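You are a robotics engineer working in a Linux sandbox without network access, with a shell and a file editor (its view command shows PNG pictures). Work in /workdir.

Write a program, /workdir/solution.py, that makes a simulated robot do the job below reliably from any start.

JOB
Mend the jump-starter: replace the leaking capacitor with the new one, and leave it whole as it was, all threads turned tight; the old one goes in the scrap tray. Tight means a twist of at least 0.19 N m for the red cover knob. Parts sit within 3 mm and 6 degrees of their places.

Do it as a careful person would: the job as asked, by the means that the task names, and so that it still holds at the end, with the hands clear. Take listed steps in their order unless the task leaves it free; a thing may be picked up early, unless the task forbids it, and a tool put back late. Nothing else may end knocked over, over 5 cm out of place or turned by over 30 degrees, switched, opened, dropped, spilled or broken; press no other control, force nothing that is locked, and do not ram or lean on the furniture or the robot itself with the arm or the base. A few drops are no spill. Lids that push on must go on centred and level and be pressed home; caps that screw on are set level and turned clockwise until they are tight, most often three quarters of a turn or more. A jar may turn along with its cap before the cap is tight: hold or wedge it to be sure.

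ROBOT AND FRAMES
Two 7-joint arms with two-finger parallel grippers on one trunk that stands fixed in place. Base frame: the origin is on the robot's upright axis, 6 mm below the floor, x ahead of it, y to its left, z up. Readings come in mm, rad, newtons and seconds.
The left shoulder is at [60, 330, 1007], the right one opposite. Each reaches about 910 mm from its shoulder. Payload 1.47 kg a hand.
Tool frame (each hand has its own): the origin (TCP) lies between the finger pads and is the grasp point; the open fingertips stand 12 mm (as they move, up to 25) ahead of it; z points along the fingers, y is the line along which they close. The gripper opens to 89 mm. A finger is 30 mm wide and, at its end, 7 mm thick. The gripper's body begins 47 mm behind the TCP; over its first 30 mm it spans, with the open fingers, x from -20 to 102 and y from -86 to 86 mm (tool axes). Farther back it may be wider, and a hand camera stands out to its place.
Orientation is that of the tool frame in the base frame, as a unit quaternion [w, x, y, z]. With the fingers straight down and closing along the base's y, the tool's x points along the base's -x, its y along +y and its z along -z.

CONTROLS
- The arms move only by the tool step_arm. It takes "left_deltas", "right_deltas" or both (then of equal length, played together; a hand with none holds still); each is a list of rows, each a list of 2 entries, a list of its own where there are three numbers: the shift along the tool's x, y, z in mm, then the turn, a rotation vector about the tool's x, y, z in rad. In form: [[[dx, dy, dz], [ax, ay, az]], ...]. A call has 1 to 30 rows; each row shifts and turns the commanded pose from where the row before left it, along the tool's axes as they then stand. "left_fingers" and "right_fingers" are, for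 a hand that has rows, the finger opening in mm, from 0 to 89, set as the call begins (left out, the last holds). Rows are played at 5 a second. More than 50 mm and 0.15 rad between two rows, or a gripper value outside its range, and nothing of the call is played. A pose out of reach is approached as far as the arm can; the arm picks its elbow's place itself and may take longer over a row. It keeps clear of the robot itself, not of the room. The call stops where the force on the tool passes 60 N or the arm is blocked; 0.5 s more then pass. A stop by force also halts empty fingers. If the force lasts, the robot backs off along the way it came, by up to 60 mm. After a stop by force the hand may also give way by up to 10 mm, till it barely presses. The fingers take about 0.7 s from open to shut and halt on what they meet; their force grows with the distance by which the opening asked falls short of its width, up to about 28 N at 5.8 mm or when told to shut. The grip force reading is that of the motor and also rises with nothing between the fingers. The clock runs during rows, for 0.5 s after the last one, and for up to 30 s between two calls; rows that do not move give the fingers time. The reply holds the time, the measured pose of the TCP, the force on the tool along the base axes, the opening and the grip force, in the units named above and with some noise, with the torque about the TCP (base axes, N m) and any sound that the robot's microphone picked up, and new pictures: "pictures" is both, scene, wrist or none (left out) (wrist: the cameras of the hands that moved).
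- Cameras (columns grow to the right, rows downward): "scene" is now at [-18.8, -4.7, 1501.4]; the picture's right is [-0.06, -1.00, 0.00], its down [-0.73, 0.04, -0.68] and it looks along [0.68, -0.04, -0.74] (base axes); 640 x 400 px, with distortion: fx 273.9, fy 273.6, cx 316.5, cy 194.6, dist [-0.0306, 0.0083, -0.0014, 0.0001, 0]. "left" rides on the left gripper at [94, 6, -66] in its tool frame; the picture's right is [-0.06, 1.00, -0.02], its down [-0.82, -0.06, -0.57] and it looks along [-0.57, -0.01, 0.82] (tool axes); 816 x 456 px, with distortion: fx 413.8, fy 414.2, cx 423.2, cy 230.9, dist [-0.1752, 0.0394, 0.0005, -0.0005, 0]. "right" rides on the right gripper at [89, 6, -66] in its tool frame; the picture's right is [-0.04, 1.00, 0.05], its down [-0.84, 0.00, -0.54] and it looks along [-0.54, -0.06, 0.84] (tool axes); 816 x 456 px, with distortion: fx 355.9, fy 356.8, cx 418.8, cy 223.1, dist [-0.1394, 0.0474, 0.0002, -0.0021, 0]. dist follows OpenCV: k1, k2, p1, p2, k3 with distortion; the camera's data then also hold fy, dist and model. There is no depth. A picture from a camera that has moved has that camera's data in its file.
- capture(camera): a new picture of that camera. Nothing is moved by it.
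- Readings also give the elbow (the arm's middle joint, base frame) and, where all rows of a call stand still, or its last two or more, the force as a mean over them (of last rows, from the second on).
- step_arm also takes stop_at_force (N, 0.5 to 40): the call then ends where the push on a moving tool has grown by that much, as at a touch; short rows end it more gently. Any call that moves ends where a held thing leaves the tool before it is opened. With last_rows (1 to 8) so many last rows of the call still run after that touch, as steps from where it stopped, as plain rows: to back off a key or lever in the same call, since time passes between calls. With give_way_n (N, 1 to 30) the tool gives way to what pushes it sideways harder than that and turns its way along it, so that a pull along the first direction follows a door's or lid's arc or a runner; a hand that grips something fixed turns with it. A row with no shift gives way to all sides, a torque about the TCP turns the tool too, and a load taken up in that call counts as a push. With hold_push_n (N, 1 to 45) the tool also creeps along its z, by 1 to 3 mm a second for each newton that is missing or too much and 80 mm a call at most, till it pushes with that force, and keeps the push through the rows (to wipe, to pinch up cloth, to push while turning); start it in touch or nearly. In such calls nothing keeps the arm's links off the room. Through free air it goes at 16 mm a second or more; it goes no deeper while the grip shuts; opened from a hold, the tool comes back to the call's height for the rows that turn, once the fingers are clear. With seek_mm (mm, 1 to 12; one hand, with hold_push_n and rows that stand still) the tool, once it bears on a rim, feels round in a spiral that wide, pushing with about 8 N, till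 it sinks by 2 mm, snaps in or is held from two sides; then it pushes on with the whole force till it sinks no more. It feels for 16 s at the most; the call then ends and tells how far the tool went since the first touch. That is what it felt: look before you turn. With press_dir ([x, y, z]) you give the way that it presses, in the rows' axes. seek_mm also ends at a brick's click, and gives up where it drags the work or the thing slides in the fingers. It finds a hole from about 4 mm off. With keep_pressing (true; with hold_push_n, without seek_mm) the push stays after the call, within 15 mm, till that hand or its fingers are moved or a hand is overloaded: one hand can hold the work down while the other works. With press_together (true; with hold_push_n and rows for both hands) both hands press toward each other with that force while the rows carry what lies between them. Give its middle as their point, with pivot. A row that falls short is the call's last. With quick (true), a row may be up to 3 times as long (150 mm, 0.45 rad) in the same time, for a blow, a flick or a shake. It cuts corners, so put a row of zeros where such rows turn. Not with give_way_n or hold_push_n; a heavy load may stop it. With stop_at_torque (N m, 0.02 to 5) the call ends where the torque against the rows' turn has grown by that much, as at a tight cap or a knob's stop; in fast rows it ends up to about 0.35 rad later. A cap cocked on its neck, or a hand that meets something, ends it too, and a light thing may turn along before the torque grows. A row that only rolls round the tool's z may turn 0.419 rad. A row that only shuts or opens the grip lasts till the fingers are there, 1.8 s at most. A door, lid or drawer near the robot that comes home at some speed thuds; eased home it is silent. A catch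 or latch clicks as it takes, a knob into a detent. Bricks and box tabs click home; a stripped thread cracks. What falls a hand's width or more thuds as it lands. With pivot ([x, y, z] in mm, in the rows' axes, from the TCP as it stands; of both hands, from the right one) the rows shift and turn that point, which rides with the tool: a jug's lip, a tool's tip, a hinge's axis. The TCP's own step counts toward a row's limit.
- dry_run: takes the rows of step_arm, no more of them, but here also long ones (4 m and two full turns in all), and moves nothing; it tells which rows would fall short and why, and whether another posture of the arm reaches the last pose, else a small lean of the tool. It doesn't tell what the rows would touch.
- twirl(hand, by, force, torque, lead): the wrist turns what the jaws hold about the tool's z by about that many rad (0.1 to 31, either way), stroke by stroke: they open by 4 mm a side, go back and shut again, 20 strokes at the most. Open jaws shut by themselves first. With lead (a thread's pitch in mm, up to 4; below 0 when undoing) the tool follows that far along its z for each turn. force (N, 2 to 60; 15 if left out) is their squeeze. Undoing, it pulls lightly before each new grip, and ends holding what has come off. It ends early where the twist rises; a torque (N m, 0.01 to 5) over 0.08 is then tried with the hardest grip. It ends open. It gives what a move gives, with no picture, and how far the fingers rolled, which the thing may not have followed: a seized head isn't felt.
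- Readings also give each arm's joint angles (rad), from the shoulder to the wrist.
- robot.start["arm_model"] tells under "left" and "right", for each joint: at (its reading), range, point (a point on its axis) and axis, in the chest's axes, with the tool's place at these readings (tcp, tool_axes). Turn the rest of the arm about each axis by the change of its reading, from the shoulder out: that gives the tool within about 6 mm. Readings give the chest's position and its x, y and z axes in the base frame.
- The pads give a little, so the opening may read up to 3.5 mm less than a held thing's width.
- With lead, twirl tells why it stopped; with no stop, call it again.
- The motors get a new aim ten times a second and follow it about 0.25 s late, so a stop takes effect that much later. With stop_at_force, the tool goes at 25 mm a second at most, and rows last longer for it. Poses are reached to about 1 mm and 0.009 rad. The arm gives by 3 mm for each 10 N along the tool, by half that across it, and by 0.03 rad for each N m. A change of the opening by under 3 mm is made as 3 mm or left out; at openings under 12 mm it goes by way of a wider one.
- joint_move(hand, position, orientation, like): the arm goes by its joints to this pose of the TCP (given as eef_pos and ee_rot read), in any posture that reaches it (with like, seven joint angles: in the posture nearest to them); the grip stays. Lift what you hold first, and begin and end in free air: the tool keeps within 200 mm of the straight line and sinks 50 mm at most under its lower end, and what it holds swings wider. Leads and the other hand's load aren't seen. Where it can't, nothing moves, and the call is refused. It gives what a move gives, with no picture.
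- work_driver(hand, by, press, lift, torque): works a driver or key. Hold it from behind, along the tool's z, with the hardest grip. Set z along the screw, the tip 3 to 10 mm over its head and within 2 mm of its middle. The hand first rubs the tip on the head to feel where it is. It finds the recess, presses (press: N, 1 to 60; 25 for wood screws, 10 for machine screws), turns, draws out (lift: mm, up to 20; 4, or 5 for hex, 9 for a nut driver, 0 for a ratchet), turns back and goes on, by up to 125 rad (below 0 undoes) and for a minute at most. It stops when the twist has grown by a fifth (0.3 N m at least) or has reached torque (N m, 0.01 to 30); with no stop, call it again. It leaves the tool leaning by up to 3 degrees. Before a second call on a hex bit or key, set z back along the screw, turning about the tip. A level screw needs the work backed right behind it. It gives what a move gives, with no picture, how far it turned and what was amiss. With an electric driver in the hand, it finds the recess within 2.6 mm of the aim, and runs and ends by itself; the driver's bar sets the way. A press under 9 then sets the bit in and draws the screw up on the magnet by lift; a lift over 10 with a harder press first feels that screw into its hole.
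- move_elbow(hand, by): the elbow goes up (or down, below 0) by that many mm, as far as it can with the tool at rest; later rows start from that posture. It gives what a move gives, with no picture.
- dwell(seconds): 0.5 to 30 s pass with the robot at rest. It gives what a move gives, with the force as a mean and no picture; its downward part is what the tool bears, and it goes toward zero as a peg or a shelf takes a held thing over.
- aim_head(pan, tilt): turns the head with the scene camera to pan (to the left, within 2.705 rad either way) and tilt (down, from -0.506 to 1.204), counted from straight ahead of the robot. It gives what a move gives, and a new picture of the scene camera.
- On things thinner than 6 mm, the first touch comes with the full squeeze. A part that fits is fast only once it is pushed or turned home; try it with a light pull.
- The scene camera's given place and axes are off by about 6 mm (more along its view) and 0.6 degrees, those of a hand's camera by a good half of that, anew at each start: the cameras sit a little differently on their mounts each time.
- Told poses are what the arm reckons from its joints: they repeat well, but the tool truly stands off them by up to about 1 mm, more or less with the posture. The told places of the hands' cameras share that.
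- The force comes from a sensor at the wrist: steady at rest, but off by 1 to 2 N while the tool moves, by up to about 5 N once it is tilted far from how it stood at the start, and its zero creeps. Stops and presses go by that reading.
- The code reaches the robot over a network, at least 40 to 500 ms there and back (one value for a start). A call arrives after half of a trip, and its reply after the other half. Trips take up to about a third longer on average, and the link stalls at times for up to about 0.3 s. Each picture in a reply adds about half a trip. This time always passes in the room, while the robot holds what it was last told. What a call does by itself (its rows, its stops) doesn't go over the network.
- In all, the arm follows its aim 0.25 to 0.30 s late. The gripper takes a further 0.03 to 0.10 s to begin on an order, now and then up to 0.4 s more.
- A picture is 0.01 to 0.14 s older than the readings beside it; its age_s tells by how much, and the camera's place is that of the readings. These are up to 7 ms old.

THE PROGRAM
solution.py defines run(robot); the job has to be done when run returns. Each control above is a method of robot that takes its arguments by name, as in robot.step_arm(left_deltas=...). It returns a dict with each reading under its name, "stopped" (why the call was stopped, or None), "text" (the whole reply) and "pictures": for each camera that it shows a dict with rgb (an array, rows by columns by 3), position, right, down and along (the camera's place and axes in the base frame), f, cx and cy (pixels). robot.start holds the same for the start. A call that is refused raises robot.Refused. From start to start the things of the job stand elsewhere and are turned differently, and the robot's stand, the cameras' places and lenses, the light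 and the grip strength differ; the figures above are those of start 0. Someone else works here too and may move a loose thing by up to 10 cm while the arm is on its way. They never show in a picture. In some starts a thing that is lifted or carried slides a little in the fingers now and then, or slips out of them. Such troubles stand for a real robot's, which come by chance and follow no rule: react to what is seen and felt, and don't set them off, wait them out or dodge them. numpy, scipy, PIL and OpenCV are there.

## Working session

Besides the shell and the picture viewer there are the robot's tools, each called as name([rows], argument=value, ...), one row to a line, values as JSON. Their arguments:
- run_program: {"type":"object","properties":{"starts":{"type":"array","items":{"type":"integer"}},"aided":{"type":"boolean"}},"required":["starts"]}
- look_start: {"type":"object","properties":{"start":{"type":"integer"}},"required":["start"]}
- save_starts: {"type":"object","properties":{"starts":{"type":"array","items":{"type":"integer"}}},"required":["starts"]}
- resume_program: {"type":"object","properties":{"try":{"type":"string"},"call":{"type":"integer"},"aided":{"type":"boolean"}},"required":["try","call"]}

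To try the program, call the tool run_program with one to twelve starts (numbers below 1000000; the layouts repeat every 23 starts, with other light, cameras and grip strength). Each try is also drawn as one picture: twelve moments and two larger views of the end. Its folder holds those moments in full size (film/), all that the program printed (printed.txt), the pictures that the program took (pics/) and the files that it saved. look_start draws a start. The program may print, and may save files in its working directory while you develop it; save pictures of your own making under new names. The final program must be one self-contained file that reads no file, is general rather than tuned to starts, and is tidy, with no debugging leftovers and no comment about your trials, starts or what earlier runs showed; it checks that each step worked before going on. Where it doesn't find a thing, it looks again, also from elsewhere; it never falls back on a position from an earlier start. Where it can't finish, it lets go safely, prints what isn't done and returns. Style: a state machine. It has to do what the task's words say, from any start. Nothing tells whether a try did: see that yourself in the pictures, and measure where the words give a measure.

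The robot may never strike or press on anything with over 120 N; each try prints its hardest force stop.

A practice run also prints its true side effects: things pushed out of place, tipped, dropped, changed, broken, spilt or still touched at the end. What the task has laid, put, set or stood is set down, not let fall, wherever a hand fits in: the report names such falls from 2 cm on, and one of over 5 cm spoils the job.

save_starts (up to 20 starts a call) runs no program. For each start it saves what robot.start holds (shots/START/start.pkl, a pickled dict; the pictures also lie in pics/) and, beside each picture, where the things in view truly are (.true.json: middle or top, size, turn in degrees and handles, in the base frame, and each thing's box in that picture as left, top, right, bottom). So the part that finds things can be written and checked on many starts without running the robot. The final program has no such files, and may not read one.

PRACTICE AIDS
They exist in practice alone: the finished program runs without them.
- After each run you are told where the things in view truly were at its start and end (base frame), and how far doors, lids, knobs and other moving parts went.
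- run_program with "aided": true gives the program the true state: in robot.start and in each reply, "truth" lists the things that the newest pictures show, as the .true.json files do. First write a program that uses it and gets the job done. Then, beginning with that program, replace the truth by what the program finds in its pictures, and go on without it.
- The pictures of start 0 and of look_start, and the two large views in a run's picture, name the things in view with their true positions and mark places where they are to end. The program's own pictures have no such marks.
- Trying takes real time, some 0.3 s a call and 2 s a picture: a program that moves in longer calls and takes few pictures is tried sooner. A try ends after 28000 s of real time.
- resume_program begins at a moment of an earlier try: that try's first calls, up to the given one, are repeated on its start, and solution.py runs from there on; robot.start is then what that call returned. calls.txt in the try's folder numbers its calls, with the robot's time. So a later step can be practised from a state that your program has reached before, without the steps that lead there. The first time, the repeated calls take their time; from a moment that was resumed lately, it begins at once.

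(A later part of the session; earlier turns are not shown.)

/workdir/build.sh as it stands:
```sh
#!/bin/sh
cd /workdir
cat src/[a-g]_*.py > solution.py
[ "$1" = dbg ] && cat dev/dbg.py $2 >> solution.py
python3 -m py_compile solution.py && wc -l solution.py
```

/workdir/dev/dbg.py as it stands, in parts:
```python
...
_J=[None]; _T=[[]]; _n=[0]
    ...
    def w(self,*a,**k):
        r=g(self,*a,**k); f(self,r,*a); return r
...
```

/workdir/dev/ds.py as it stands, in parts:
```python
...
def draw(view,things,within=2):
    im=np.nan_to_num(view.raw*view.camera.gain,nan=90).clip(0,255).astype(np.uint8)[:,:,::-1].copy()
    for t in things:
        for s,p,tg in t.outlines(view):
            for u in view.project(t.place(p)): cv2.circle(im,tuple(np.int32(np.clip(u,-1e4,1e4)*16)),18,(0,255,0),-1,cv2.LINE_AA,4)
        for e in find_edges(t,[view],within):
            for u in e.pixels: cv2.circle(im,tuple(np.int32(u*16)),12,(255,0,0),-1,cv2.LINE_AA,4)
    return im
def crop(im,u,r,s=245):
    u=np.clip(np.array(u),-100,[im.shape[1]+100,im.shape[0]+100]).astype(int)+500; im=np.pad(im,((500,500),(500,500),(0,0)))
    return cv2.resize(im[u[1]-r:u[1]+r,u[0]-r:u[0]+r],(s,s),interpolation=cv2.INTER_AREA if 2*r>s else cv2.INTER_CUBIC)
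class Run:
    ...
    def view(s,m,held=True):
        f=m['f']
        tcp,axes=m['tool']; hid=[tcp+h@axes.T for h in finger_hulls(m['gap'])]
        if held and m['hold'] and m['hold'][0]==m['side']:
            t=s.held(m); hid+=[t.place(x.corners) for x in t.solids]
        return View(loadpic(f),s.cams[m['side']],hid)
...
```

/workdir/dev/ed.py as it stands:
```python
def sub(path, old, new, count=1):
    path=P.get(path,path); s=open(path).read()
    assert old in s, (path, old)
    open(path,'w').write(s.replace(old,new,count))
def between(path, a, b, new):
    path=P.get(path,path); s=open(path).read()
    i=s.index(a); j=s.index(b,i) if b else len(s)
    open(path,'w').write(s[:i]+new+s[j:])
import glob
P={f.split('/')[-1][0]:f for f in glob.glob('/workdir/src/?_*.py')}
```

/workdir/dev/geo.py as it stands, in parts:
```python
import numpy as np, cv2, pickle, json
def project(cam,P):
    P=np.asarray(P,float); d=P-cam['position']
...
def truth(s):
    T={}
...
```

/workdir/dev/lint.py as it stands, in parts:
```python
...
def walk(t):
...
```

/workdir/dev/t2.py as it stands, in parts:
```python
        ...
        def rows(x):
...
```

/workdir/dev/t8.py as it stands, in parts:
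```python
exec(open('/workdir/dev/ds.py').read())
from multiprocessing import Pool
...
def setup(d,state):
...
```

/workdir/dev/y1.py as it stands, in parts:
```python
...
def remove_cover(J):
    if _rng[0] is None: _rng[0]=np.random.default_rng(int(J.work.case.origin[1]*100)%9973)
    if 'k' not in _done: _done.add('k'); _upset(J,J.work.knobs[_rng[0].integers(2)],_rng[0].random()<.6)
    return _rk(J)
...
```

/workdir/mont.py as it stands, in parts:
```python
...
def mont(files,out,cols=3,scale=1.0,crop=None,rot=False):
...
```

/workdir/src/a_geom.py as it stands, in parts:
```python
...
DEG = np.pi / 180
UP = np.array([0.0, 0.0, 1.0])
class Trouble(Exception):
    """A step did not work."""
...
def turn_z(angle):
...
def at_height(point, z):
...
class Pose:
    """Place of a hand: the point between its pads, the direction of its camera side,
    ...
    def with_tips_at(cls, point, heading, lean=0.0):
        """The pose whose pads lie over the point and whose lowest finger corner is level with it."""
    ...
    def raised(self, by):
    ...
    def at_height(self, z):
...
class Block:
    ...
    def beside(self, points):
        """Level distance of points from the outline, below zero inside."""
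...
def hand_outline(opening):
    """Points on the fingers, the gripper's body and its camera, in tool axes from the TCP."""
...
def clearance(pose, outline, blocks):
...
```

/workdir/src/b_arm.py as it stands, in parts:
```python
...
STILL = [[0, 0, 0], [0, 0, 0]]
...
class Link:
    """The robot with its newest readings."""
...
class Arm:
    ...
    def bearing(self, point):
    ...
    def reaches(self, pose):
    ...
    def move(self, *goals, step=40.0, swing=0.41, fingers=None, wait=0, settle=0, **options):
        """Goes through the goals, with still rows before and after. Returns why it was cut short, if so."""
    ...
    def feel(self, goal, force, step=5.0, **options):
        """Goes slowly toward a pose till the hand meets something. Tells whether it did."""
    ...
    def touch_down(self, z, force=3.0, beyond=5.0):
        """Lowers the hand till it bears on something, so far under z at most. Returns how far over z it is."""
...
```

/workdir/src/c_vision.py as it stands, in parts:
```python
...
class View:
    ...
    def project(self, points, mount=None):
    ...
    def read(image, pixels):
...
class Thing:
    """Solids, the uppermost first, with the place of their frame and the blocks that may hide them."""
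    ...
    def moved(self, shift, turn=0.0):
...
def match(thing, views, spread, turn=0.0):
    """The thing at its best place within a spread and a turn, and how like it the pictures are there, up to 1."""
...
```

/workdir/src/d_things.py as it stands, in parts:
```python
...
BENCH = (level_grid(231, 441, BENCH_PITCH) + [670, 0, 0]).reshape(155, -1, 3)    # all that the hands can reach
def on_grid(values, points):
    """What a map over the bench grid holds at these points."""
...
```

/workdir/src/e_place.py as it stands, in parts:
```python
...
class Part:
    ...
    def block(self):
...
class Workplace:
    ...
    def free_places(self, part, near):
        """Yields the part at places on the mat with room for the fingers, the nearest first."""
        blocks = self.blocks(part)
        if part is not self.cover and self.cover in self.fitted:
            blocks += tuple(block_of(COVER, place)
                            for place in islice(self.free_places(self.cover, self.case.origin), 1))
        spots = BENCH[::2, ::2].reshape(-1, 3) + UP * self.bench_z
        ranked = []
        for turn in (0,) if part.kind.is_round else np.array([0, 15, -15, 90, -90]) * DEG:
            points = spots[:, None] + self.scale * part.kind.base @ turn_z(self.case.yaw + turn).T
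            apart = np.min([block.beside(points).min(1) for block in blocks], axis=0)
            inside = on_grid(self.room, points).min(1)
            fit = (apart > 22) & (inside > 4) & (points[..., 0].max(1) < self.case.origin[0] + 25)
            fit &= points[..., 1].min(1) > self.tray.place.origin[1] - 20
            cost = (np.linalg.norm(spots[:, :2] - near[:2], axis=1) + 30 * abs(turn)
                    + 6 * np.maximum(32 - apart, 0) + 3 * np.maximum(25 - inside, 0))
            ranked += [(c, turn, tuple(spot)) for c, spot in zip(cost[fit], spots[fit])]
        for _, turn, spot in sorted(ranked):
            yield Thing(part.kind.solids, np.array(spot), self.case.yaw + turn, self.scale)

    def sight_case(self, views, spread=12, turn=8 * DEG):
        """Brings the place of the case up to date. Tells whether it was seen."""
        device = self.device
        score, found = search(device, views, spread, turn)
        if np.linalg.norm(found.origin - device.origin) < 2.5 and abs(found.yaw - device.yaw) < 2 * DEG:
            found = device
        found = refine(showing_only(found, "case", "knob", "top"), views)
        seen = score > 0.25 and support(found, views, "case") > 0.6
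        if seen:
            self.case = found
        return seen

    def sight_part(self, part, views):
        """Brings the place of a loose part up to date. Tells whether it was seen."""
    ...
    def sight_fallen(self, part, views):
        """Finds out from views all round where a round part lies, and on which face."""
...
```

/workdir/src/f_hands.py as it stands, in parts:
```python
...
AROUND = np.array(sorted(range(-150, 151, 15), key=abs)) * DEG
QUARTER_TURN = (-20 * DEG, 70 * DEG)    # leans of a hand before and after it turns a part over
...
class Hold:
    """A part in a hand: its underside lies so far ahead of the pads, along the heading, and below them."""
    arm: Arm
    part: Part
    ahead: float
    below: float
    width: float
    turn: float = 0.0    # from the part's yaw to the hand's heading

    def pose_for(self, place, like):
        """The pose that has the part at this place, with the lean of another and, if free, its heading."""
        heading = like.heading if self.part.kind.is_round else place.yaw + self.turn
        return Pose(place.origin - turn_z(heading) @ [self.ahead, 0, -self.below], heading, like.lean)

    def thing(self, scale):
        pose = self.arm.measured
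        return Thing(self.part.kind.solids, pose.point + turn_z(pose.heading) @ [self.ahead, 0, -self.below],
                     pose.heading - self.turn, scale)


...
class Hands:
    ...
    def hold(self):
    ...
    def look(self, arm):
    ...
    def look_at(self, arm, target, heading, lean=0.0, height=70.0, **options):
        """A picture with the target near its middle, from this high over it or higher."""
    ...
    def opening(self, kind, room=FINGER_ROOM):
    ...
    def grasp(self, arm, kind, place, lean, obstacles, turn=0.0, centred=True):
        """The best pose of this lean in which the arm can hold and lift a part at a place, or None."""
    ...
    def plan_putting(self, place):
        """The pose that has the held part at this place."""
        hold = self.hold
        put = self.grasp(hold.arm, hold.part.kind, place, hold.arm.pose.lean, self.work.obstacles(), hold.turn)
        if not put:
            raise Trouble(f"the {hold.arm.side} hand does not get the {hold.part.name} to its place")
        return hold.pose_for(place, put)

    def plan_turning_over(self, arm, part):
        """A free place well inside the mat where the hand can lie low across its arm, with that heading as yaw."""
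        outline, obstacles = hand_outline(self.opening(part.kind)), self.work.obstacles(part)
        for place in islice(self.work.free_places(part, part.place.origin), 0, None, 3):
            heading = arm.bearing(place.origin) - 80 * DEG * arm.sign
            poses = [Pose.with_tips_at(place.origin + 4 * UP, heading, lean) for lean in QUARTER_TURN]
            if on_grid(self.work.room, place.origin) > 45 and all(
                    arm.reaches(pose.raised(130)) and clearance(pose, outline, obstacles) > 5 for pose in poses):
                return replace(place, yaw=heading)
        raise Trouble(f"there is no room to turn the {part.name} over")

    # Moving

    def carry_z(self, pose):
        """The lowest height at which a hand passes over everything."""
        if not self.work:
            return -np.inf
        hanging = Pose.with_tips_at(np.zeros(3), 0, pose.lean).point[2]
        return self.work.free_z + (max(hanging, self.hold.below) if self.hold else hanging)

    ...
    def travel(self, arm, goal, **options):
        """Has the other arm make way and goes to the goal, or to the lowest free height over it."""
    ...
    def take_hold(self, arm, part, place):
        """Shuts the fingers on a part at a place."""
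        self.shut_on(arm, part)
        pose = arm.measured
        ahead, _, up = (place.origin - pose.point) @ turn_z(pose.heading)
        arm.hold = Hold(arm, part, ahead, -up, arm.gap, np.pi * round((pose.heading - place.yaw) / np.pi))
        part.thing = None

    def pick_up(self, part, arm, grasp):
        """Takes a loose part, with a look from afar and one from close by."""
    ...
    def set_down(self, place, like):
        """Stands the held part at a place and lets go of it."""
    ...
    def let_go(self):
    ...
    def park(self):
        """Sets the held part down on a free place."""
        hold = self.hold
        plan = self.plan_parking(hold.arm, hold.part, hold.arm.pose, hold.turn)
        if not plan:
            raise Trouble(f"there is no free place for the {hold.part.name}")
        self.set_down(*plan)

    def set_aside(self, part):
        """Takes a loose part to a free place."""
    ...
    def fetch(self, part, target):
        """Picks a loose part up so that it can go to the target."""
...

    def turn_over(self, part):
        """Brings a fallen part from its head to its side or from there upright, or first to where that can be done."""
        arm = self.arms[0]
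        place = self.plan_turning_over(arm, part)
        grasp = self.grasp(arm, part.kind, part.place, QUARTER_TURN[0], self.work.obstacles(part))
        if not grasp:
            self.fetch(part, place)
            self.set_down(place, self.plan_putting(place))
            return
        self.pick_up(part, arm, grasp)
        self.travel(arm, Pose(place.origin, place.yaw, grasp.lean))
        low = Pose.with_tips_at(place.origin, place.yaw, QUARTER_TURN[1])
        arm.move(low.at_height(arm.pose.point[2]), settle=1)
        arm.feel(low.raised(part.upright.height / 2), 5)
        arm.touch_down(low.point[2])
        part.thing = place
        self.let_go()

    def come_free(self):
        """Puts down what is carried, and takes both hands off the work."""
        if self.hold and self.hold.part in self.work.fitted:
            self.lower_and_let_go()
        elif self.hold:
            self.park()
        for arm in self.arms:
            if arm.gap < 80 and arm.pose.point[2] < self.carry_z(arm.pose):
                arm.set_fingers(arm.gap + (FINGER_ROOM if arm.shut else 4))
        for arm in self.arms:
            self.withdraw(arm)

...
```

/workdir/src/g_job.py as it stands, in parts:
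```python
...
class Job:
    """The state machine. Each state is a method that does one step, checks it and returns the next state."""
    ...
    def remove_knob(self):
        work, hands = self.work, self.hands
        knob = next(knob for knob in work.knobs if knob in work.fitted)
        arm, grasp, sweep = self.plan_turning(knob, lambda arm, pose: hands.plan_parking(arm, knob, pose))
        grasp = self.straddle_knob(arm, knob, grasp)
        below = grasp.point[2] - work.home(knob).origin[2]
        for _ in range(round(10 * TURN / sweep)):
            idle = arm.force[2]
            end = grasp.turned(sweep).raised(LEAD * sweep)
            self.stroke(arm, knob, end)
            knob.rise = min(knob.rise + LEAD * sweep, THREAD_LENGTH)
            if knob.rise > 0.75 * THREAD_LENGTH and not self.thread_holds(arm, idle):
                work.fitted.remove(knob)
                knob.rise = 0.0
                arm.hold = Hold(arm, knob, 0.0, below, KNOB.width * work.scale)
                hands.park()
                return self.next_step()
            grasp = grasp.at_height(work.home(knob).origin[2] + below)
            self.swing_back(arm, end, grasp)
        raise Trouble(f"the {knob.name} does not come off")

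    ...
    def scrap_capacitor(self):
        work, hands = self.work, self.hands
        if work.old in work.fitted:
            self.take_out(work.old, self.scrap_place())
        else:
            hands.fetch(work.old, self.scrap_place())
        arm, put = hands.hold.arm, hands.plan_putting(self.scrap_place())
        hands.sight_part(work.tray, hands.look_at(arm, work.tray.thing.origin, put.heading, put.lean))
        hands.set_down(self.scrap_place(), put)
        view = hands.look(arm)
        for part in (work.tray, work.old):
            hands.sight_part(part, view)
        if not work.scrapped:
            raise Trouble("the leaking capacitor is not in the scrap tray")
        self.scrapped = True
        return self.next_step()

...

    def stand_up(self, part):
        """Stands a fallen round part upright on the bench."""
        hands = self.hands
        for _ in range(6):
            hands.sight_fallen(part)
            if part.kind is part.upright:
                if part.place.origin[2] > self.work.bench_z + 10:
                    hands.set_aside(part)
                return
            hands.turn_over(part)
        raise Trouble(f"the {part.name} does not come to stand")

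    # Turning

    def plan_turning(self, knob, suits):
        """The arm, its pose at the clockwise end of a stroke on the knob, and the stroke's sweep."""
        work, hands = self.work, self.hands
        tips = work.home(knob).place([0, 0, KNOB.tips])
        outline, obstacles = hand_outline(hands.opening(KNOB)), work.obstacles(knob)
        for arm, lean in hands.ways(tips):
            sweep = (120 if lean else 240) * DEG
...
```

View /tmp/m.png

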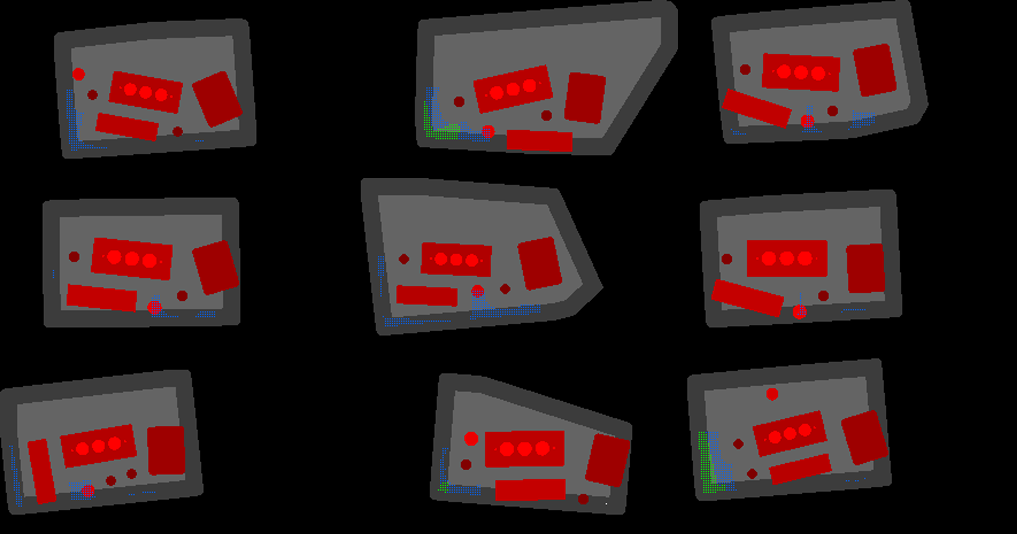

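```bash
cd /workdir && cat > /tmp/a.py <<'E'
exec(open('dev/t8.py').read())
def one(d):
    H=setup(d,'find_leak'); w=H.work; part=w.new; arm=H.arms[0]; best=0; n=0
    outline,obstacles=hand_outline(H.opening(part.kind)),w.obstacles(part)
    for place in w.free_places(part,part.place.origin):
      for a in (80,65,100):
        p=Pose(place.origin+30*w.scale*UP,arm.bearing(place.origin)-a*DEG,70*DEG)
        if arm.reaches(p.raised(110)) and clearance(p,outline,obstacles)>4: best=max(best,on_grid(w.room,place.origin)); n+=1; break
    part.kind=part.on_side; b2=0;n2=0
    for place in islice(w.free_places(part,part.place.origin),0,None,2):
        if any(H.grasp(arm,part.kind,place.moved(0,t),-20*DEG,obstacles) for t in (0,np.pi)): b2=max(b2,on_grid(w.room,place.origin)); n2+=1
    return '%s: %d/%.0f %d/%.0f'%(d[-2:],n,best,n2,b2)
print(Pool(6).map(one,sorted(glob.glob('runs/02[25]*'))[1:]))
E
python3 /tmp/a.py
```

```text
['72: 206/83 272/71', '74: 322/102 435/99', '75: 233/75 227/75', '77: 273/102 341/94', '78: 207/81 208/71', '79: 5/30 80/66', '80: 118/62 56/54', '81: 512/123 774/125', '83: 209/69 250/67', '84: 141/66 81/54', '85: 289/74 361/72', '86: 9/33 63/60', '87: 4/30 30/63', '88: 70/42 198/76', '89: 0/0 3/27', '90: 61/39 41/61', '91: 106/49 67/48', '93: 302/90 433/90', '96: 146/96 84/84']
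```

```bash
cd /workdir && cat > /tmp/e.py <<'E'
exec(open('/workdir/dev/ed.py').read())
sub('e','''    def sight_case(''','''    def interim_places(self, part, kind):
        """Yields places, turned all ways, where the part can lie for a moment in this shape, the roomiest first."""
        blocks = self.blocks(part)
        spots = BENCH[::3, ::3].reshape(-1, 3) + UP * self.bench_z
        room = np.min([on_grid(self.room, spots) - 5] + [block.beside(spots) for block in blocks], axis=0)
        fit = (room > 22) & (spots[:, 0] < self.case.origin[0] + 40) & (spots[:, 1] > self.tray.place.origin[1])
        for spot, turn in product(spots[fit][np.argsort(-room[fit])], AROUND):
            place = Thing(kind.solids, spot, turn - 90 * DEG, self.scale)
            if min(block.beside(place.place(kind.base)).min() for block in blocks) > 5:
                yield place

    def sight_case(''')
between('f','    def plan_turning_over','    # Moving','''    def plan_landing(self, arm, part):
        """A place for the part after a quarter turn, with the pose in which the hand lies low there, across its arm."""
        kind = part.upright if part.kind is part.on_side else part.on_side
        outline, obstacles = hand_outline(self.opening(kind)), self.work.obstacles(part)
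        for place in self.work.interim_places(part, kind):
            low = Pose.with_tips_at(place.place([0, 0, max(kind.height / 2 - 18, 0)]), place.yaw, QUARTER_TURN[1])
            if (65 * DEG < arm.sign * (arm.bearing(low.point) - low.heading) < 100 * DEG
                    and arm.reaches(low.raised(130)) and clearance(low.raised(3), outline, obstacles) > 4):
                return place, low
        raise Trouble(f"there is no room to turn the {part.name} over")

''')
between('f','    def turn_over','    def come_free','''    def turn_over(self, part):
        """Brings a fallen part from its head to its side or from there upright, or first to where that can be done."""
        arm, obstacles = self.arms[0], self.work.obstacles(part)

        def grasp(place):
            return self.grasp(arm, part.kind, place, QUARTER_TURN[0], obstacles)

        if grasp(part.place):
            place, low = self.plan_landing(arm, part)
            self.pick_up(part, arm, grasp(part.place))
            self.travel(arm, replace(low, lean=QUARTER_TURN[0]))
            arm.move(low.at_height(arm.pose.point[2]), settle=1)
            arm.feel(low.raised(12), 5)
            arm.touch_down(low.point[2], beyond=15)
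            part.thing = place
            self.let_go()
        else:
            place = next(filter(grasp, self.work.interim_places(part, part.kind)), None)
            if not place:
                raise Trouble(f"there is no room to turn the {part.name} over")
            self.fetch(part, place)
            self.set_down(place, self.plan_putting(place))

''')
between('g','    def stand_up','    # Turning','''    def stand_up(self, part):
        """Stands a fallen round part upright on the bench."""
        work, hands = self.work, self.hands
        for _ in range(8):
            hands.sight_fallen(part)
            if part.kind is part.upright:
                if work.cover in work.fitted and not self.scrapped:    # the cover will need its room
                    hands.set_aside(part)
                return
            hands.turn_over(part)
        raise Trouble(f"the {part.name} does not come to stand")

''')
E
python3 /tmp/e.py; ./build.sh; python3 dev/lint.py; cat > /tmp/a.py <<'E'
exec(open('dev/t8.py').read())
def one(d):
    r=d[-2:]+':'
    for st,n,k in (('find_leak',1,'on_side'),('remove_cover',3,'on_head'),('remove_cover',4,'on_side')):
        H=setup(d,st); w=H.work; part=w.parts[n]; arm=H.arms[0]; part.kind=getattr(part,k); t=time.time(); ob=w.obstacles(part)
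        try: p,l=H.plan_landing(arm,part); r+=' %.0f/%.0f'%(on_grid(w.room,p.origin),min(b.beside(p.origin) for b in w.blocks(part)))
        except Trouble: r+=' NONE'
        p=next((p for p in w.interim_places(part,part.kind) if H.grasp(arm,part.kind,p,-20*DEG,ob)),None)
        r+=',%.0f'%on_grid(w.room,p.origin) if p else ',NONE'
        if time.time()-t>3: r+='(%ds)'%(time.time()-t)
    return r
print(Pool(6).map(one,sorted(glob.glob('runs/02[25]*'))[1:]))
E
python3 /tmp/a.py; sed -n '376,378p' runs/026_start84/log.txt | cut -c1-200;  sed -n '302,333p' runs/026_start96/log.txt | cut -c1-170 | grep -v "look_at\|PIC"
```

```text
1764 solution.py
['72: 63/60,63 89/87,89 84/74,84', '74: 81/67,81 81/77,81 81/67,81', '75: 70/66,70 74/67,74 70/66,70', '77: 76/67,76 54/54,70 54/54,61', '78: 67/61,69 94/94,97 89/81,89', '79: NONE,62(3s) 72/70,72 66/60,66', '80: 56/53,56 81/76,81 81/76,81', '81: 98/86,98 84/88,87 75/65,75', '83: 73/60,72 87/80,87 60/54,63', '84: 54/49,54 81/81,81 75/77,75', '85: 64/61,72 84/80,84 64/61,72', '86: 42/32,55 81/70,81 81/70,81', '87: 45/38,60 81/75,81 81/75,81', '88: 48/40,69 84/82,84 84/82,84', '89: NONE,51 78/64,78 78/64,78', '90: 41/36,60 81/77,81 81/77,81', '91: 51/47,69 72/68,72 51/47,59', '93: 72/72,72 85/82,85 75/69,75', '96: 63/65,72 63/65,72 63/64,72']
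308 PIC right look/scrap_capacitor
   PART True scrap tray [643.4 -121.8 731.6] err [2.4 2.2] yaw -0.4 z -0.4 tilt 0 srch 1.00[1 -1] sup 0.50
   PART False leaking capacitor [642.9 -121.1 735.6] err [-0.1 -1.1] yaw -18.3 z -0.4 tilt 0 srch 0.50[-7 11] sup 0.21
   PART True left knob [605.9 230.9 749.2] err [-0.1 -3.1] yaw 89.8 z 2.2 tilt 90 srch 1.00[0 0] sup 1.00
255 l t619 travel/pick_up/fetch [606.0 231.3 876.9] h-90.3 l-0.0 e[0.2 0.4 0.0] F[-0.1 0.4 0.4] tw0.02 g 43.7
256 l t623 ease/pick_up/fetch [606.6 231.2 800.8] h-90.3 l-0.0 e[0.8 0.3 -0.4] F[-0.2 0.4 0.3] tw0.03 g 43.7
   PART True left knob [605.9 230.9 749.2] err [-0.1 -3.1] yaw -89.8 z 2.2 tilt 90 srch 1.00[0 -1] sup 1.00
258 l t625 reach/straddle/pick_up [606.7 231.2 801.0] h-89.8 l0.0 e[0.8 0.3 -0.2] F[-0.2 0.3 0.4] tw0.03 g 43.7
259 l t626 reach/straddle/pick_up [605.6 229.9 801.2] h-89.8 l0.0 e[-0.3 -1.0 0.0] F[-0.3 0.2 0.1] tw0.03 g 43.7
260 l t628 reach/straddle/pick_up [605.6 231.1 801.2] h-89.8 l0.0 e[-0.3 0.2 0.0] F[-0.2 0.0 0.2] tw0.03 g 43.7
261 l t630 ease/straddle/pick_up [605.7 231.1 763.6] h-89.8 l-0.0 e[-0.2 0.2 0.5] F[-0.3 0.1 0.7] tw0.03 g 43.7
262 l t631 set_fingers/shut_on/take_hold [605.6 231.1 763.5] h-89.8 l-0.0 e[-0.3 0.2 0.4] F[-0.4 0.1 0.6] tw0.03 g 28.1
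   HOLD 0.2 14.3
   HELD left knob err [0.6 -3.1] yaw -89.8 z 2.2 tilt 90
264 l t634 rise/travel/set_down [606.1 231.8 879.7] h-89.8 l-0.0 e[0.2 0.9 0.8] F[-0.1 0.1 0.0] tw0.03 g 28.1
265 l t635 travel/set_down/turn_over [595.3 231.8 879.2] h-90.3 l0.0 e[0.3 0.6 0.3] F[-0.4 0.1 0.1] tw0.02 g 28.1
266 l t640 set_down/turn_over/stand_up [594.9 231.8 772.5] h-90.3 l0.0 e[-0.1 0.6 0.0] F[-0.4 0.0 0.0] tw0.03 g 28.1
   HELD left knob err [-0.1 -3.4] yaw 89.7 z 1.2 tilt 90
268 l t643 touch_down/touch_down/set_down [595.1 231.6 763.4] h-90.3 l0.0 e[0.1 0.4 7.5] F[-0.3 0.3 0.5] tw0.03 g 28.1
     | stopped in row 9 (left hand): touch
269 l t644 set_fingers/let_go/set_down [595.1 231.6 763.4] h-90.3 l0.0 e[0.1 0.4 0.0] F[-0.6 0.2 0.4] tw0.03 g 44.1
270 l t646 rise/let_go/set_down [594.8 231.8 876.8] h-90.4 l0.0 e[-0.2 0.6 -0.1] F[-0.5 0.2 0.1] tw0.02 g 43.7
   FALLEN left knob side [568.3 231.0 749.2] -90 err [0.3 -3.0] yaw 89.6 z 5.2 tilt 90 srch 0.82[-26 -1] sup 0.42 srch 0.97[-27 0] sup 0.92 srch 0.66[-25 7] sup 0.44
```

```bash
cd /workdir && cat > /tmp/e.py <<'E'
exec(open('/workdir/dev/ed.py').read())
sub('e','''                yield place

    def sight_case(''','''                yield place
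        if kind is part.upright and self.cover.thing:
            yield from (Thing(kind.solids, self.cover.block.top, turn - 90 * DEG, self.scale) for turn in AROUND)

    def sight_case(''')
sub('g','if work.cover in work.fitted and not self.scrapped:    # the cover will need its room','if work.cover in work.fitted and not self.scrapped:    # it may stand in the cover\'s way')
sub('g','''        view = hands.look(arm)
        for part in (work.tray''','''        view = hands.look_at(arm, work.tray.place.origin, put.heading, put.lean, fingers=89)
        for part in (work.tray''')
sub('g','hands.look_at(arm, work.tray.thing.origin,','hands.look_at(arm, work.tray.place.origin,')
sub('/workdir/dev/y1.py',"if 'k' not in _done:","if 'k' not in _done and J.work.scale>1.135:")
E
python3 /tmp/e.py; ./build.sh; python3 dev/lint.py; ./build.sh dbg dev/y1.py
```

```text
1766 solution.py
1880 solution.py
```

run_program(starts=[86,89,91], aided=true)

```text
start 86: the program ran to its end; ended at 595 s after 264 calls; force stops 0; side effects: none; picture: runs/027_start86/film.png
truly, at the start (base frame, mm): capacitor middle [586.0, 105.0, 780.0], turned 139.0 degrees; black cover middle [713.0, 121.0, 813.0], turned -93.0 degrees; red cover knob middle [717.0, 195.0, 844.0], turned -93.0 degrees; red cover knob middle [709.0, 47.0, 844.0], turned -93.0 degrees; jump scrap top [717.0, -70.0, 751.0], turned -79.0 degrees; boxed cell middle [658.0, -219.0, 787.0], turned -93.0 degrees
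truly, at the end (base frame, mm): capacitor middle [716.0, 166.0, 798.0], turned 32.0 degrees; capacitor middle [713.0, 121.0, 798.0], turned -93.0 degrees; capacitor middle [711.0, 76.0, 798.0], turned -93.0 degrees; black cover middle [606.0, 260.0, 770.0], turned -108.0 degrees; red cover knob middle [715.0, 266.0, 755.0], turned -81.0 degrees; red cover knob middle [614.0, 37.0, 755.0], turned -161.0 degrees; leaking capacitor middle [720.0, -71.0, 784.0], turned -46.0 degrees; jump scrap top [717.0, -70.0, 751.0], turned -79.0 degrees; jump-starter case middle [712.0, 121.0, 797.0], turned -93.0 degrees; shipping label middle [753.0, -400.0, 822.0], turned -84.0 degrees; scrap tray middle [717.0, -70.0, 761.0], turned -79.0 degrees; leaflet middle [956.0, 3.0, 880.0], turned -74.0 degrees; boxed cell middle [658.0, -219.0, 787.0], turned -93.0 degrees; label feeder middle [785.0, -396.0, 785.0], turned -84.0 degrees; shipping box left bottom flap middle [680.0, -630.0, 755.0], turned to 0.0 degrees (shut 90.0, open 0.0); shipping box left wall middle [752.0, -591.0, 755.0], turned to 2.0 degrees (shut 90.0, open 0.0)
truly, parts that move: shipping box left bottom flap turns from 90 (shut) to 0 (open) degrees: 0 at the start, 0 to 0 on the way, 0 at the end; shipping box left wall turns from 90 (shut) to 0 (open) degrees: 2 at the start, 2 to 2 on the way, 2 at the end; shipping box front bottom flap turns from 90 (shut) to 0 (open) degrees: 0 at the start, 0 to 0 on the way, 0 at the end; shipping box left top flap turns from 90 (shut) to 0 (open) degrees: 0 at the start, 0 to 0 on the way, 0 at the end; shipping box front top flap turns from 90 (shut) to 0 (open) degrees: 0 at the start, 0 to 0 on the way, 0 at the end

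start 89: the program ran to its end; ended at 769 s after 389 calls; force stops 0; side effects: none; picture: runs/027_start89/film.png
truly, at the start (base frame, mm): capacitor middle [553.0, 125.0, 775.0], turned 20.0 degrees; black cover middle [693.0, 158.0, 811.0], turned -90.0 degrees; red cover knob middle [693.0, 236.0, 843.0], turned -90.0 degrees; red cover knob middle [692.0, 81.0, 843.0], turned -90.0 degrees; jump scrap top [667.0, -47.0, 745.0], turned -87.0 degrees; boxed cell middle [583.0, -204.0, 759.0], turned -103.0 degrees; scrap tray middle [667.0, -47.0, 755.0], turned -87.0 degrees; jump-starter case middle [692.0, 158.0, 793.0], turned -90.0 degrees; card pack middle [669.0, -195.0, 753.0], turned -99.0 degrees
truly, at the end (base frame, mm): capacitor middle [692.0, 205.0, 795.0], turned -90.0 degrees; capacitor middle [693.0, 158.0, 795.0], turned -90.0 degrees; capacitor middle [693.0, 111.0, 795.0], turned 6.0 degrees; black cover middle [571.0, 267.0, 765.0], turned -90.0 degrees; red cover knob middle [692.0, 315.0, 749.0], turned 43.0 degrees; red cover knob middle [649.0, 357.0, 749.0], turned 15.0 degrees; leaking capacitor middle [668.0, -48.0, 779.0], turned -13.0 degrees; jump scrap top [667.0, -47.0, 745.0], turned -87.0 degrees; jump-starter case middle [691.0, 158.0, 793.0], turned -90.0 degrees; shipping label middle [703.0, -363.0, 816.0], turned -87.0 degrees; scrap tray middle [667.0, -47.0, 755.0], turned -87.0 degrees; label feeder middle [735.0, -361.0, 778.0], turned -87.0 degrees; shipping box left bottom flap middle [664.0, -573.0, 749.0], turned to 0.0 degrees (shut 90.0, open 0.0); leaflet middle [971.0, 17.0, 873.0], turned -84.0 degrees; shipping box front bottom flap middle [669.0, -603.0, 743.0], turned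 to 0.0 degrees (shut 90.0, open 0.0); boxed cell middle [583.0, -204.0, 759.0], turned -103.0 degrees
truly, parts that move: shipping box left bottom flap turns from 90 (shut) to 0 (open) degrees: 0 at the start, 0 to 0 on the way, 0 at the end; shipping box front bottom flap turns from 90 (shut) to 0 (open) degrees: 0 at the start, 0 to 0 on the way, 0 at the end; shipping box left wall turns from 90 (shut) to 0 (open) degrees: 2 at the start, 2 to 2 on the way, 2 at the end; shipping box left top flap turns from 90 (shut) to 0 (open) degrees: 0 at the start, 0 to 0 on the way, 0 at the end; shipping box back bottom flap turns from 90 (shut) to 0 (open) degrees: 0 at the start, 0 to 0 on the way, 0 at the end; shipping box front top flap turns from 90 (shut) to 0 (open) degrees: 0 at the start, 0 to 0 on the way, 0 at the end; shipping box back wall turns from 90 (shut) to 0 (open) degrees: 178 at the start, 178 to 178 on the way, 178 at the end

start 91: the program ran to its end; ended at 661 s after 334 calls; force stops 0; side effects: none; picture: runs/027_start91/film.png
truly, at the start (base frame, mm): capacitor middle [687.0, 97.0, 783.0], turned 125.0 degrees; black cover middle [661.0, -42.0, 818.0], turned -89.0 degrees; red cover knob middle [659.0, 34.0, 850.0], turned -89.0 degrees; red cover knob middle [663.0, -118.0, 850.0], turned -89.0 degrees; jump scrap top [631.0, -257.0, 753.0], turned -103.0 degrees; boxed cell middle [522.0, -430.0, 767.0], turned -84.0 degrees; scrap tray middle [631.0, -257.0, 763.0], turned -103.0 degrees; jump-starter case middle [660.0, -42.0, 801.0], turned -89.0 degrees; card pack middle [665.0, -386.0, 761.0], turned -73.0 degrees
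truly, at the end (base frame, mm): capacitor middle [660.0, 4.0, 802.0], turned -89.0 degrees; capacitor middle [661.0, -43.0, 803.0], turned -44.0 degrees; capacitor middle [662.0, -89.0, 802.0], turned -89.0 degrees; black cover middle [559.0, -56.0, 774.0], turned -89.0 degrees; red cover knob middle [620.0, 111.0, 758.0], turned -158.0 degrees; red cover knob middle [529.0, -195.0, 758.0], turned 137.0 degrees; leaking capacitor middle [630.0, -257.0, 787.0], turned -128.0 degrees; jump scrap top [631.0, -257.0, 753.0], turned -103.0 degrees; jump-starter case middle [660.0, -42.0, 801.0], turned -89.0 degrees; shipping label middle [618.0, -544.0, 825.0], turned -95.0 degrees; boxed cell middle [522.0, -430.0, 767.0], turned -84.0 degrees; label feeder middle [651.0, -547.0, 787.0], turned -95.0 degrees; leaflet middle [838.0, -176.0, 882.0], turned -95.0 degrees; card pack middle [665.0, -386.0, 761.0], turned -73.0 degrees; scrap tray middle [631.0, -257.0, 763.0], turned -103.0 degrees; shipping box left wall middle [641.0, -738.0, 758.0], turned to 2.0 degrees (shut 90.0, open 0.0)
truly, parts that move: shipping box left wall turns from 90 (shut) to 0 (open) degrees: 2 at the start, 2 to 2 on the way, 2 at the end; shipping box left bottom flap turns from 90 (shut) to 0 (open) degrees: 0 at the start, 0 to 0 on the way, 0 at the end; shipping box left top flap turns from 90 (shut) to 0 (open) degrees: 0 at the start, 0 to 0 on the way, 0 at the end; shipping box front bottom flap turns from 90 (shut) to 0 (open) degrees: 0 at the start, 0 to 0 on the way, 0 at the end
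```

```bash
cd /workdir && N=60 python3 dev/sum.py runs/027* | grep -v HELD
```

```text
## 027_start86 OK l+.04 r+.06
    249 upset: begin new capacitor False
    270 fit_capacitor: the left arm was held up: out of reach
    292 PART False cover [619.0 237.0 746.9] err [13.0 -23.0] yaw -0.1 z -0.1 tilt 0
    296 FIND cover up ('[605.7 259.8 746.9]', 'err [-0.3 -0.2] yaw -0.2 z -0.1 tilt 0')
    305 FALLEN new capacitor up [552.8 296.2 746.9] 77 err [-0.2 -0.8] yaw -50.7 z -0.1 tilt 0
## 027_start89 OK l+.04 r+.07
    174 upset: begin right knob False
    207 FALLEN right knob side [577.3 295.6 741.1] 90 err [0.3 2.6] yaw 89.9 z 4.1 tilt 90
    227 remove_cover: the right knob has slipped out of the fingers
    242 FIND right knob up ('[586.0 277.8 741.1]', 'err [0.0 0.8] yaw -74.0 z 0.1 tilt 0')
    251 FALLEN right knob up [585.8 277.6 741.1] 7 err [-0.2 0.6] yaw -69.7 z 0.1 tilt 0
    268 put_right: the right knob has slipped out of the fingers
    283 FIND right knob up ('[627.6 254.2 741.1]', 'err [-0.4 -0.8] yaw -56.1 z 0.1 tilt 180')
    292 FALLEN right knob head [627.7 255.6 741.1] 4 err [-0.3 0.6] yaw -61.9 z 0.1 tilt 180
    323 FALLEN right knob head [592.5 297.3 741.1] -85 
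    357 FALLEN right knob up [594.0 312.8 741.1] -94 err [-0.0 -0.2] yaw 77.2 z 0.1 tilt 0
    437 PART False leaking capacitor [667.1 -47.4 745.1] err [-0.9 0.6] yaw -73.5 z 0.1 tilt 0
    438 scrap_capacitor: the leaking capacitor is not where it was
    457 upset: begin new capacitor False
    458 fit_capacitor: there is no room to turn the new capacitor over
    484 FALLEN new capacitor up [552.6 125.0 741.1] 5 err [-0.4 0.0] yaw -14.8 z 0.1 tilt 0
## 027_start91 OK r+.02 l+.03
    238 upset: begin new capacitor False
    272 FALLEN new capacitor side [575.1 132.9 751.2] 90 err [0.1 -2.1] yaw 89.8 z 8.2 tilt 90
    299 fit_capacitor: upset done
    325 FALLEN new capacitor side [553.8 111.6 751.2] -39 err [-0.2 -0.4] yaw -89.5 z 8.2 tilt 90
    358 FALLEN new capacitor side [691.1 126.2 751.2] -165 err [1.1 -0.8] yaw 89.7 z 8.2 tilt 90
    391 FALLEN new capacitor up [673.0 141.7 751.2] -95 err [-0.0 -1.3] yaw -31.9 z 1.2 tilt 0
```

```bash
cd /workdir && sed -n '259,281p' runs/027_start86/log.txt | cut -c1-230; sed -n '222,226p;262,267p' runs/027_start89/log.txt | cut -c1-170; sed -n '305,322p' runs/027_start89/log.txt | cut -c1-150 | grep -v "look_at"; cat > /tmp/a.py <<'E'
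exec(open('dev/ds.py').read())
ims=[]
for d in ('027_start89','026_start84','027_start86'):
    R=Run('runs/'+d); S=[m for m in R.M if 'survey' in m['why']][-12:]; V=[R.view(m) for m in S[:4]]
    m=[m for m in R.M if 'scrap_capacitor' in m['why'] and 'leaking capacitor' in [l[0] for l in m['loose']]][0]; w=R.work(m,V); v=R.view(m); p=w.old
    g=replace(p.thing,among=w.blocks(p)); l,s=match(g,[v],15); print(l,match(g,[v],3)[0])
    ims.append(crop(draw(v,[s]),v.project(g.place([0,0,30])),100,330))
mont(ims,'/tmp/m.png',3)
E
python3 /tmp/a.py
```

```text
215 l t494 set_fingers/shut_on/take_hold [585.9 104.2 796.8] h-81.7 l-19.9 e[-0.1 -0.1 -0.3] F[0.5 0.4 0.7] tw0.02 g 35.6
   HOLD -0.1 49.9
216 PIC left look/<lambda>/pick_up
   HELD new capacitor err [-0.1 -0.7] yaw -40.7 z -0.1 tilt 0
217 l t496 rise/travel/turn_over [586.0 103.7 914.0] h-81.7 l-19.9 e[-0.0 -0.6 0.3] F[0.4 0.3 0.0] tw0.01 g 35.6
218 l t499 travel/turn_over/_upset [731.8 290.7 912.8] h-75.3 l-19.7 e[-13.2 -15.3 -1.0] F[0.4 0.4 0.4] tw0.02 g 35.6
     | left hand out of reach, approached as far as the arm can: row 9 (row 9: the arm is stretched; short by 20.0 mm and 0.0 rad)
219 l t501 travel/turn_over/_upset [731.0 305.1 912.7] h-75.3 l-20.1 e[-14.0 -0.9 -1.1] F[0.4 0.1 -0.2] tw0.01 g 35.6
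     | left hand out of reach, approached as far as the arm can: row 7 (row 7: the arm is stretched; short by 14.0 mm and 0.0 rad)
220 l t503 travel/turn_over/_upset [732.9 307.0 914.0] h-74.8 l-20.2 e[-12.1 1.0 0.2] F[0.6 0.8 -0.2] tw0.03 g 35.6
     | left hand out of reach, approached as far as the arm can: row 7 (row 7: the arm is stretched; short by 12.0 mm and 0.0 rad)
fit_capacitor: the left arm was held up: out of reach
221 l t509 travel/set_down/park [552.6 297.0 914.1] h86.8 l-20.6 e[-0.4 -0.1 0.3] F[0.4 -0.2 -0.2] tw-0.02 g 35.6
222 l t514 set_down/park/come_free [552.6 297.3 805.8] h86.6 l-20.6 e[-0.4 0.2 -0.0] F[0.1 0.1 -0.6] tw0.01 g 35.6
223 PIC left look/touch_down/set_down
   HELD new capacitor err [0.6 0.2] yaw -40.4 z -0.1 tilt 1
224 l t516 touch_down/touch_down/set_down [552.7 297.3 798.3] h86.6 l-20.6 e[-0.3 0.2 41.0] F[-0.1 -0.3 -0.6] tw-0.01 g 35.6
     | stopped in row 8 (left hand): touch
225 l t518 set_fingers/let_go/set_down [552.8 297.4 798.4] h86.6 l-20.6 e[-0.2 0.3 0.1] F[0.2 0.0 -0.3] tw-0.00 g 51.2
226 l t519 rise/let_go/set_down [552.4 297.0 880.5] h86.6 l-20.6 e[-0.6 -0.1 -0.1] F[0.2 0.0 -0.5] tw-0.02 g 51.2
227 l t522 withdraw/come_free/recover [561.5 429.6 969.6] h60.0 l-0.3 e[1.5 -0.4 -0.4] F[0.3 0.2 0.0] tw-0.01 g 51.2
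228 r t525 travel/overview/recover [595.2 -229.8 1058.1] h-0.4 l27.7 e[0.2 0.2 -1.9] F[0.0 -0.2 -0.1] tw-0.04 g 88.8
229 PIC right look/overview/recover
   HELD right knob err [-0.4 2.6] yaw 89.8 z 5.1 tilt 90
191 l t393 rise/travel/set_down [576.5 296.0 882.7] h89.8 l20.0 e[-0.4 0.4 0.6] F[0.7 0.4 0.7] tw0.04 g 29.1
192 l t395 travel/set_down/_scatter [581.5 234.2 882.3] h50.8 l20.1 e[-13.4 159.1 0.2] F[0.4 0.7 0.7] tw-0.02 g 0.0
     | heard: thud
     | stopped in row 6 (left hand): the held thing left the tool; the commanded pose is now the measured one
   HOLD 0.2 15.7
218 PIC left look/<lambda>/pick_up
   HELD right knob err [0.0 0.3] yaw -54.6 z 0.1 tilt 0
219 l t445 rise/travel/set_down [585.5 277.5 879.0] h22.4 l-0.0 e[-0.4 -0.2 -0.1] F[-0.1 -0.3 -0.2] tw-0.01 g 0.0
     | heard: thud
     | stopped in row 7 (left hand): the held thing left the tool; the commanded pose is now the measured one
   HELD right knob err [-0.1 -0.0] yaw -89.8 z 0.1 tilt 180
246 l t492 rise/travel/set_down [627.5 255.8 883.0] h-24.0 l24.1 e[0.1 0.0 0.3] F[-0.8 0.1 -0.7] tw-0.01 g 30.0
247 l t495 travel/set_down/turn_over [591.9 297.6 883.3] h-89.7 l24.0 e[-0.1 0.4 0.6] F[-1.2 -0.9 -2.0] tw0.08 g 30.0
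248 l t500 set_down/turn_over/stand_up [591.4 297.3 769.5] h-89.7 l24.0 e[-0.6 0.1 0.1] F[-1.2 -1.2 -1.8] tw0.08 g 30.0
249 PIC left look/touch_down/set_down
   HELD right knob err [-0.6 0.1] yaw -89.7 z 0.2 tilt 180
250 l t503 touch_down/touch_down/set_down [592.2 297.4 760.6] h-89.7 l24.0 e[0.2 0.2 7.9] F[-0.9 -1.2 -1.5] tw0.05 g 30.0
     | stopped in row 10 (left hand): touch
251 l t504 set_fingers/let_go/set_down [592.1 297.4 760.5] h-89.7 l24.0 e[0.1 0.2 -0.1] F[-1.0 -1.1 -1.5] tw0.06 g 46.0
252 l t506 rise/let_go/set_down [591.9 297.0 881.6] h-89.7 l23.9 e[-0.1 -0.1 0.8] F[-0.8 -1.1 -1.3] tw0.03 g 46.0
0.4239562193851689 0.5569842593756321
0.3593951398284828 0.5012745757330032
0.7811270375932966 0.7751270375932966
```

View /tmp/m.png

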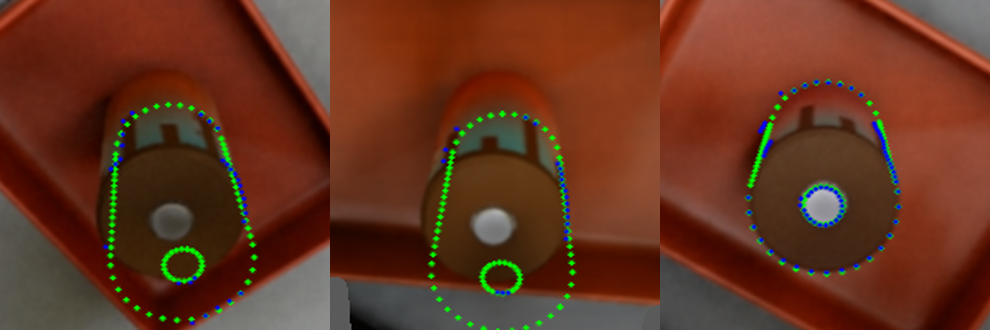

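```bash
cd /workdir && cat > /tmp/e.py <<'E'
exec(open('/workdir/dev/ed.py').read())
between('g','        view = hands.look_at(arm, work.tray.place.origin, put.heading, put.lean, fingers','        if not work.scrapped','''        hands.sight_part(work.tray, hands.look_at(arm, work.tray.place.origin, put.heading, put.lean, fingers=89))
''')
sub('f','''    width: float
    turn''','''    width: float
    lean: float
    turn''')
between('f','    def pose_for','    def thing','''    def pose_for(self, place, like):
        """The pose that has the part at this place, with the heading of another pose if that is free."""
        heading = like.heading if self.part.kind.is_round else place.yaw + self.turn
        return Pose(place.origin - turn_z(heading) @ [self.ahead, 0, -self.below], heading, self.lean)

''')
sub('f','ahead, -up, arm.gap, np.pi','ahead, -up, arm.gap, arm.pose.lean,\n                        np.pi')
sub('g','KNOB.width * work.scale)','KNOB.width * work.scale, grasp.lean)')
sub('f','place, hold.arm.pose.lean, self','place, hold.lean, self')
sub('f','hold.part, hold.arm.pose, hold.turn)','hold.part, replace(hold.arm.pose, lean=hold.lean), hold.turn)')
sub('f','''                    and arm.reaches(low.raised(130)) and clearance''','''                    and all(arm.reaches(replace(low.raised(130), lean=lean)) for lean in (0.0, low.lean))
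                    and clearance''')
sub('f','self.travel(arm, replace(low, lean=QUARTER_TURN[0]))','self.travel(arm, replace(low, lean=0.0))')
sub('e','3 * np.maximum(25 - inside, 0))','np.maximum(50 - inside, 0) ** 2 / 25)')
E
python3 /tmp/e.py; cat > dev/y2.py <<'E'


# ---- practice only: lets carried parts fall
_rng=[None]; _seen={}; _left=[None]; _hold=[None]
_c2=Link.call
def call(self,control,**k):
    J=_J[0]; h=J and J.hands.hold
    if not h or control!='step_arm': return _c2(self,control,**k)
    if _rng[0] is None: _rng[0]=np.random.default_rng(int(abs(J.work.case.origin[1])*1000)%99991)
    if h is not _hold[0]:
        _hold[0]=h; key=(h.part.name,J.scrapped); _left[0]=None
        if key not in _seen:
            _seen[key]=1
            if _rng[0].random()<(.5 if 'knob' in key[0] else .8): _left[0]=int(_rng[0].integers(6,17))+(8 if key==('cover',False) else 4 if 'leak' in key[0] else 0)
    s=h.arm.side; rows=k.get(s+'_deltas')
    if _left[0] is None or not rows or 'hold_push_n' in k: return _c2(self,control,**k)
    n=_left[0]
    if len(rows)<=n: _left[0]-=len(rows); return _c2(self,control,**k)
    _left[0]=None; print('inject: drop',h.part.name)
    if n: _c2(self,control,**{**k,s+'_deltas':rows[:n]})
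    r=_c2(self,control,**{s+'_deltas':(rows[n:n+2] if 'stop_at_force' not in k else [])+[STILL]*2,s+'_fingers':85.})
    r=dict(r); r['stopped']='the held thing left the tool'; r['text']+=r['stopped']; return r
Link.call=call
def tighten(J): print('The capacitor is in')
Job.tighten=tighten
E
./build.sh; python3 dev/lint.py; ./build.sh dbg dev/y2.py
```

```text
1767 solution.py
1871 solution.py
```

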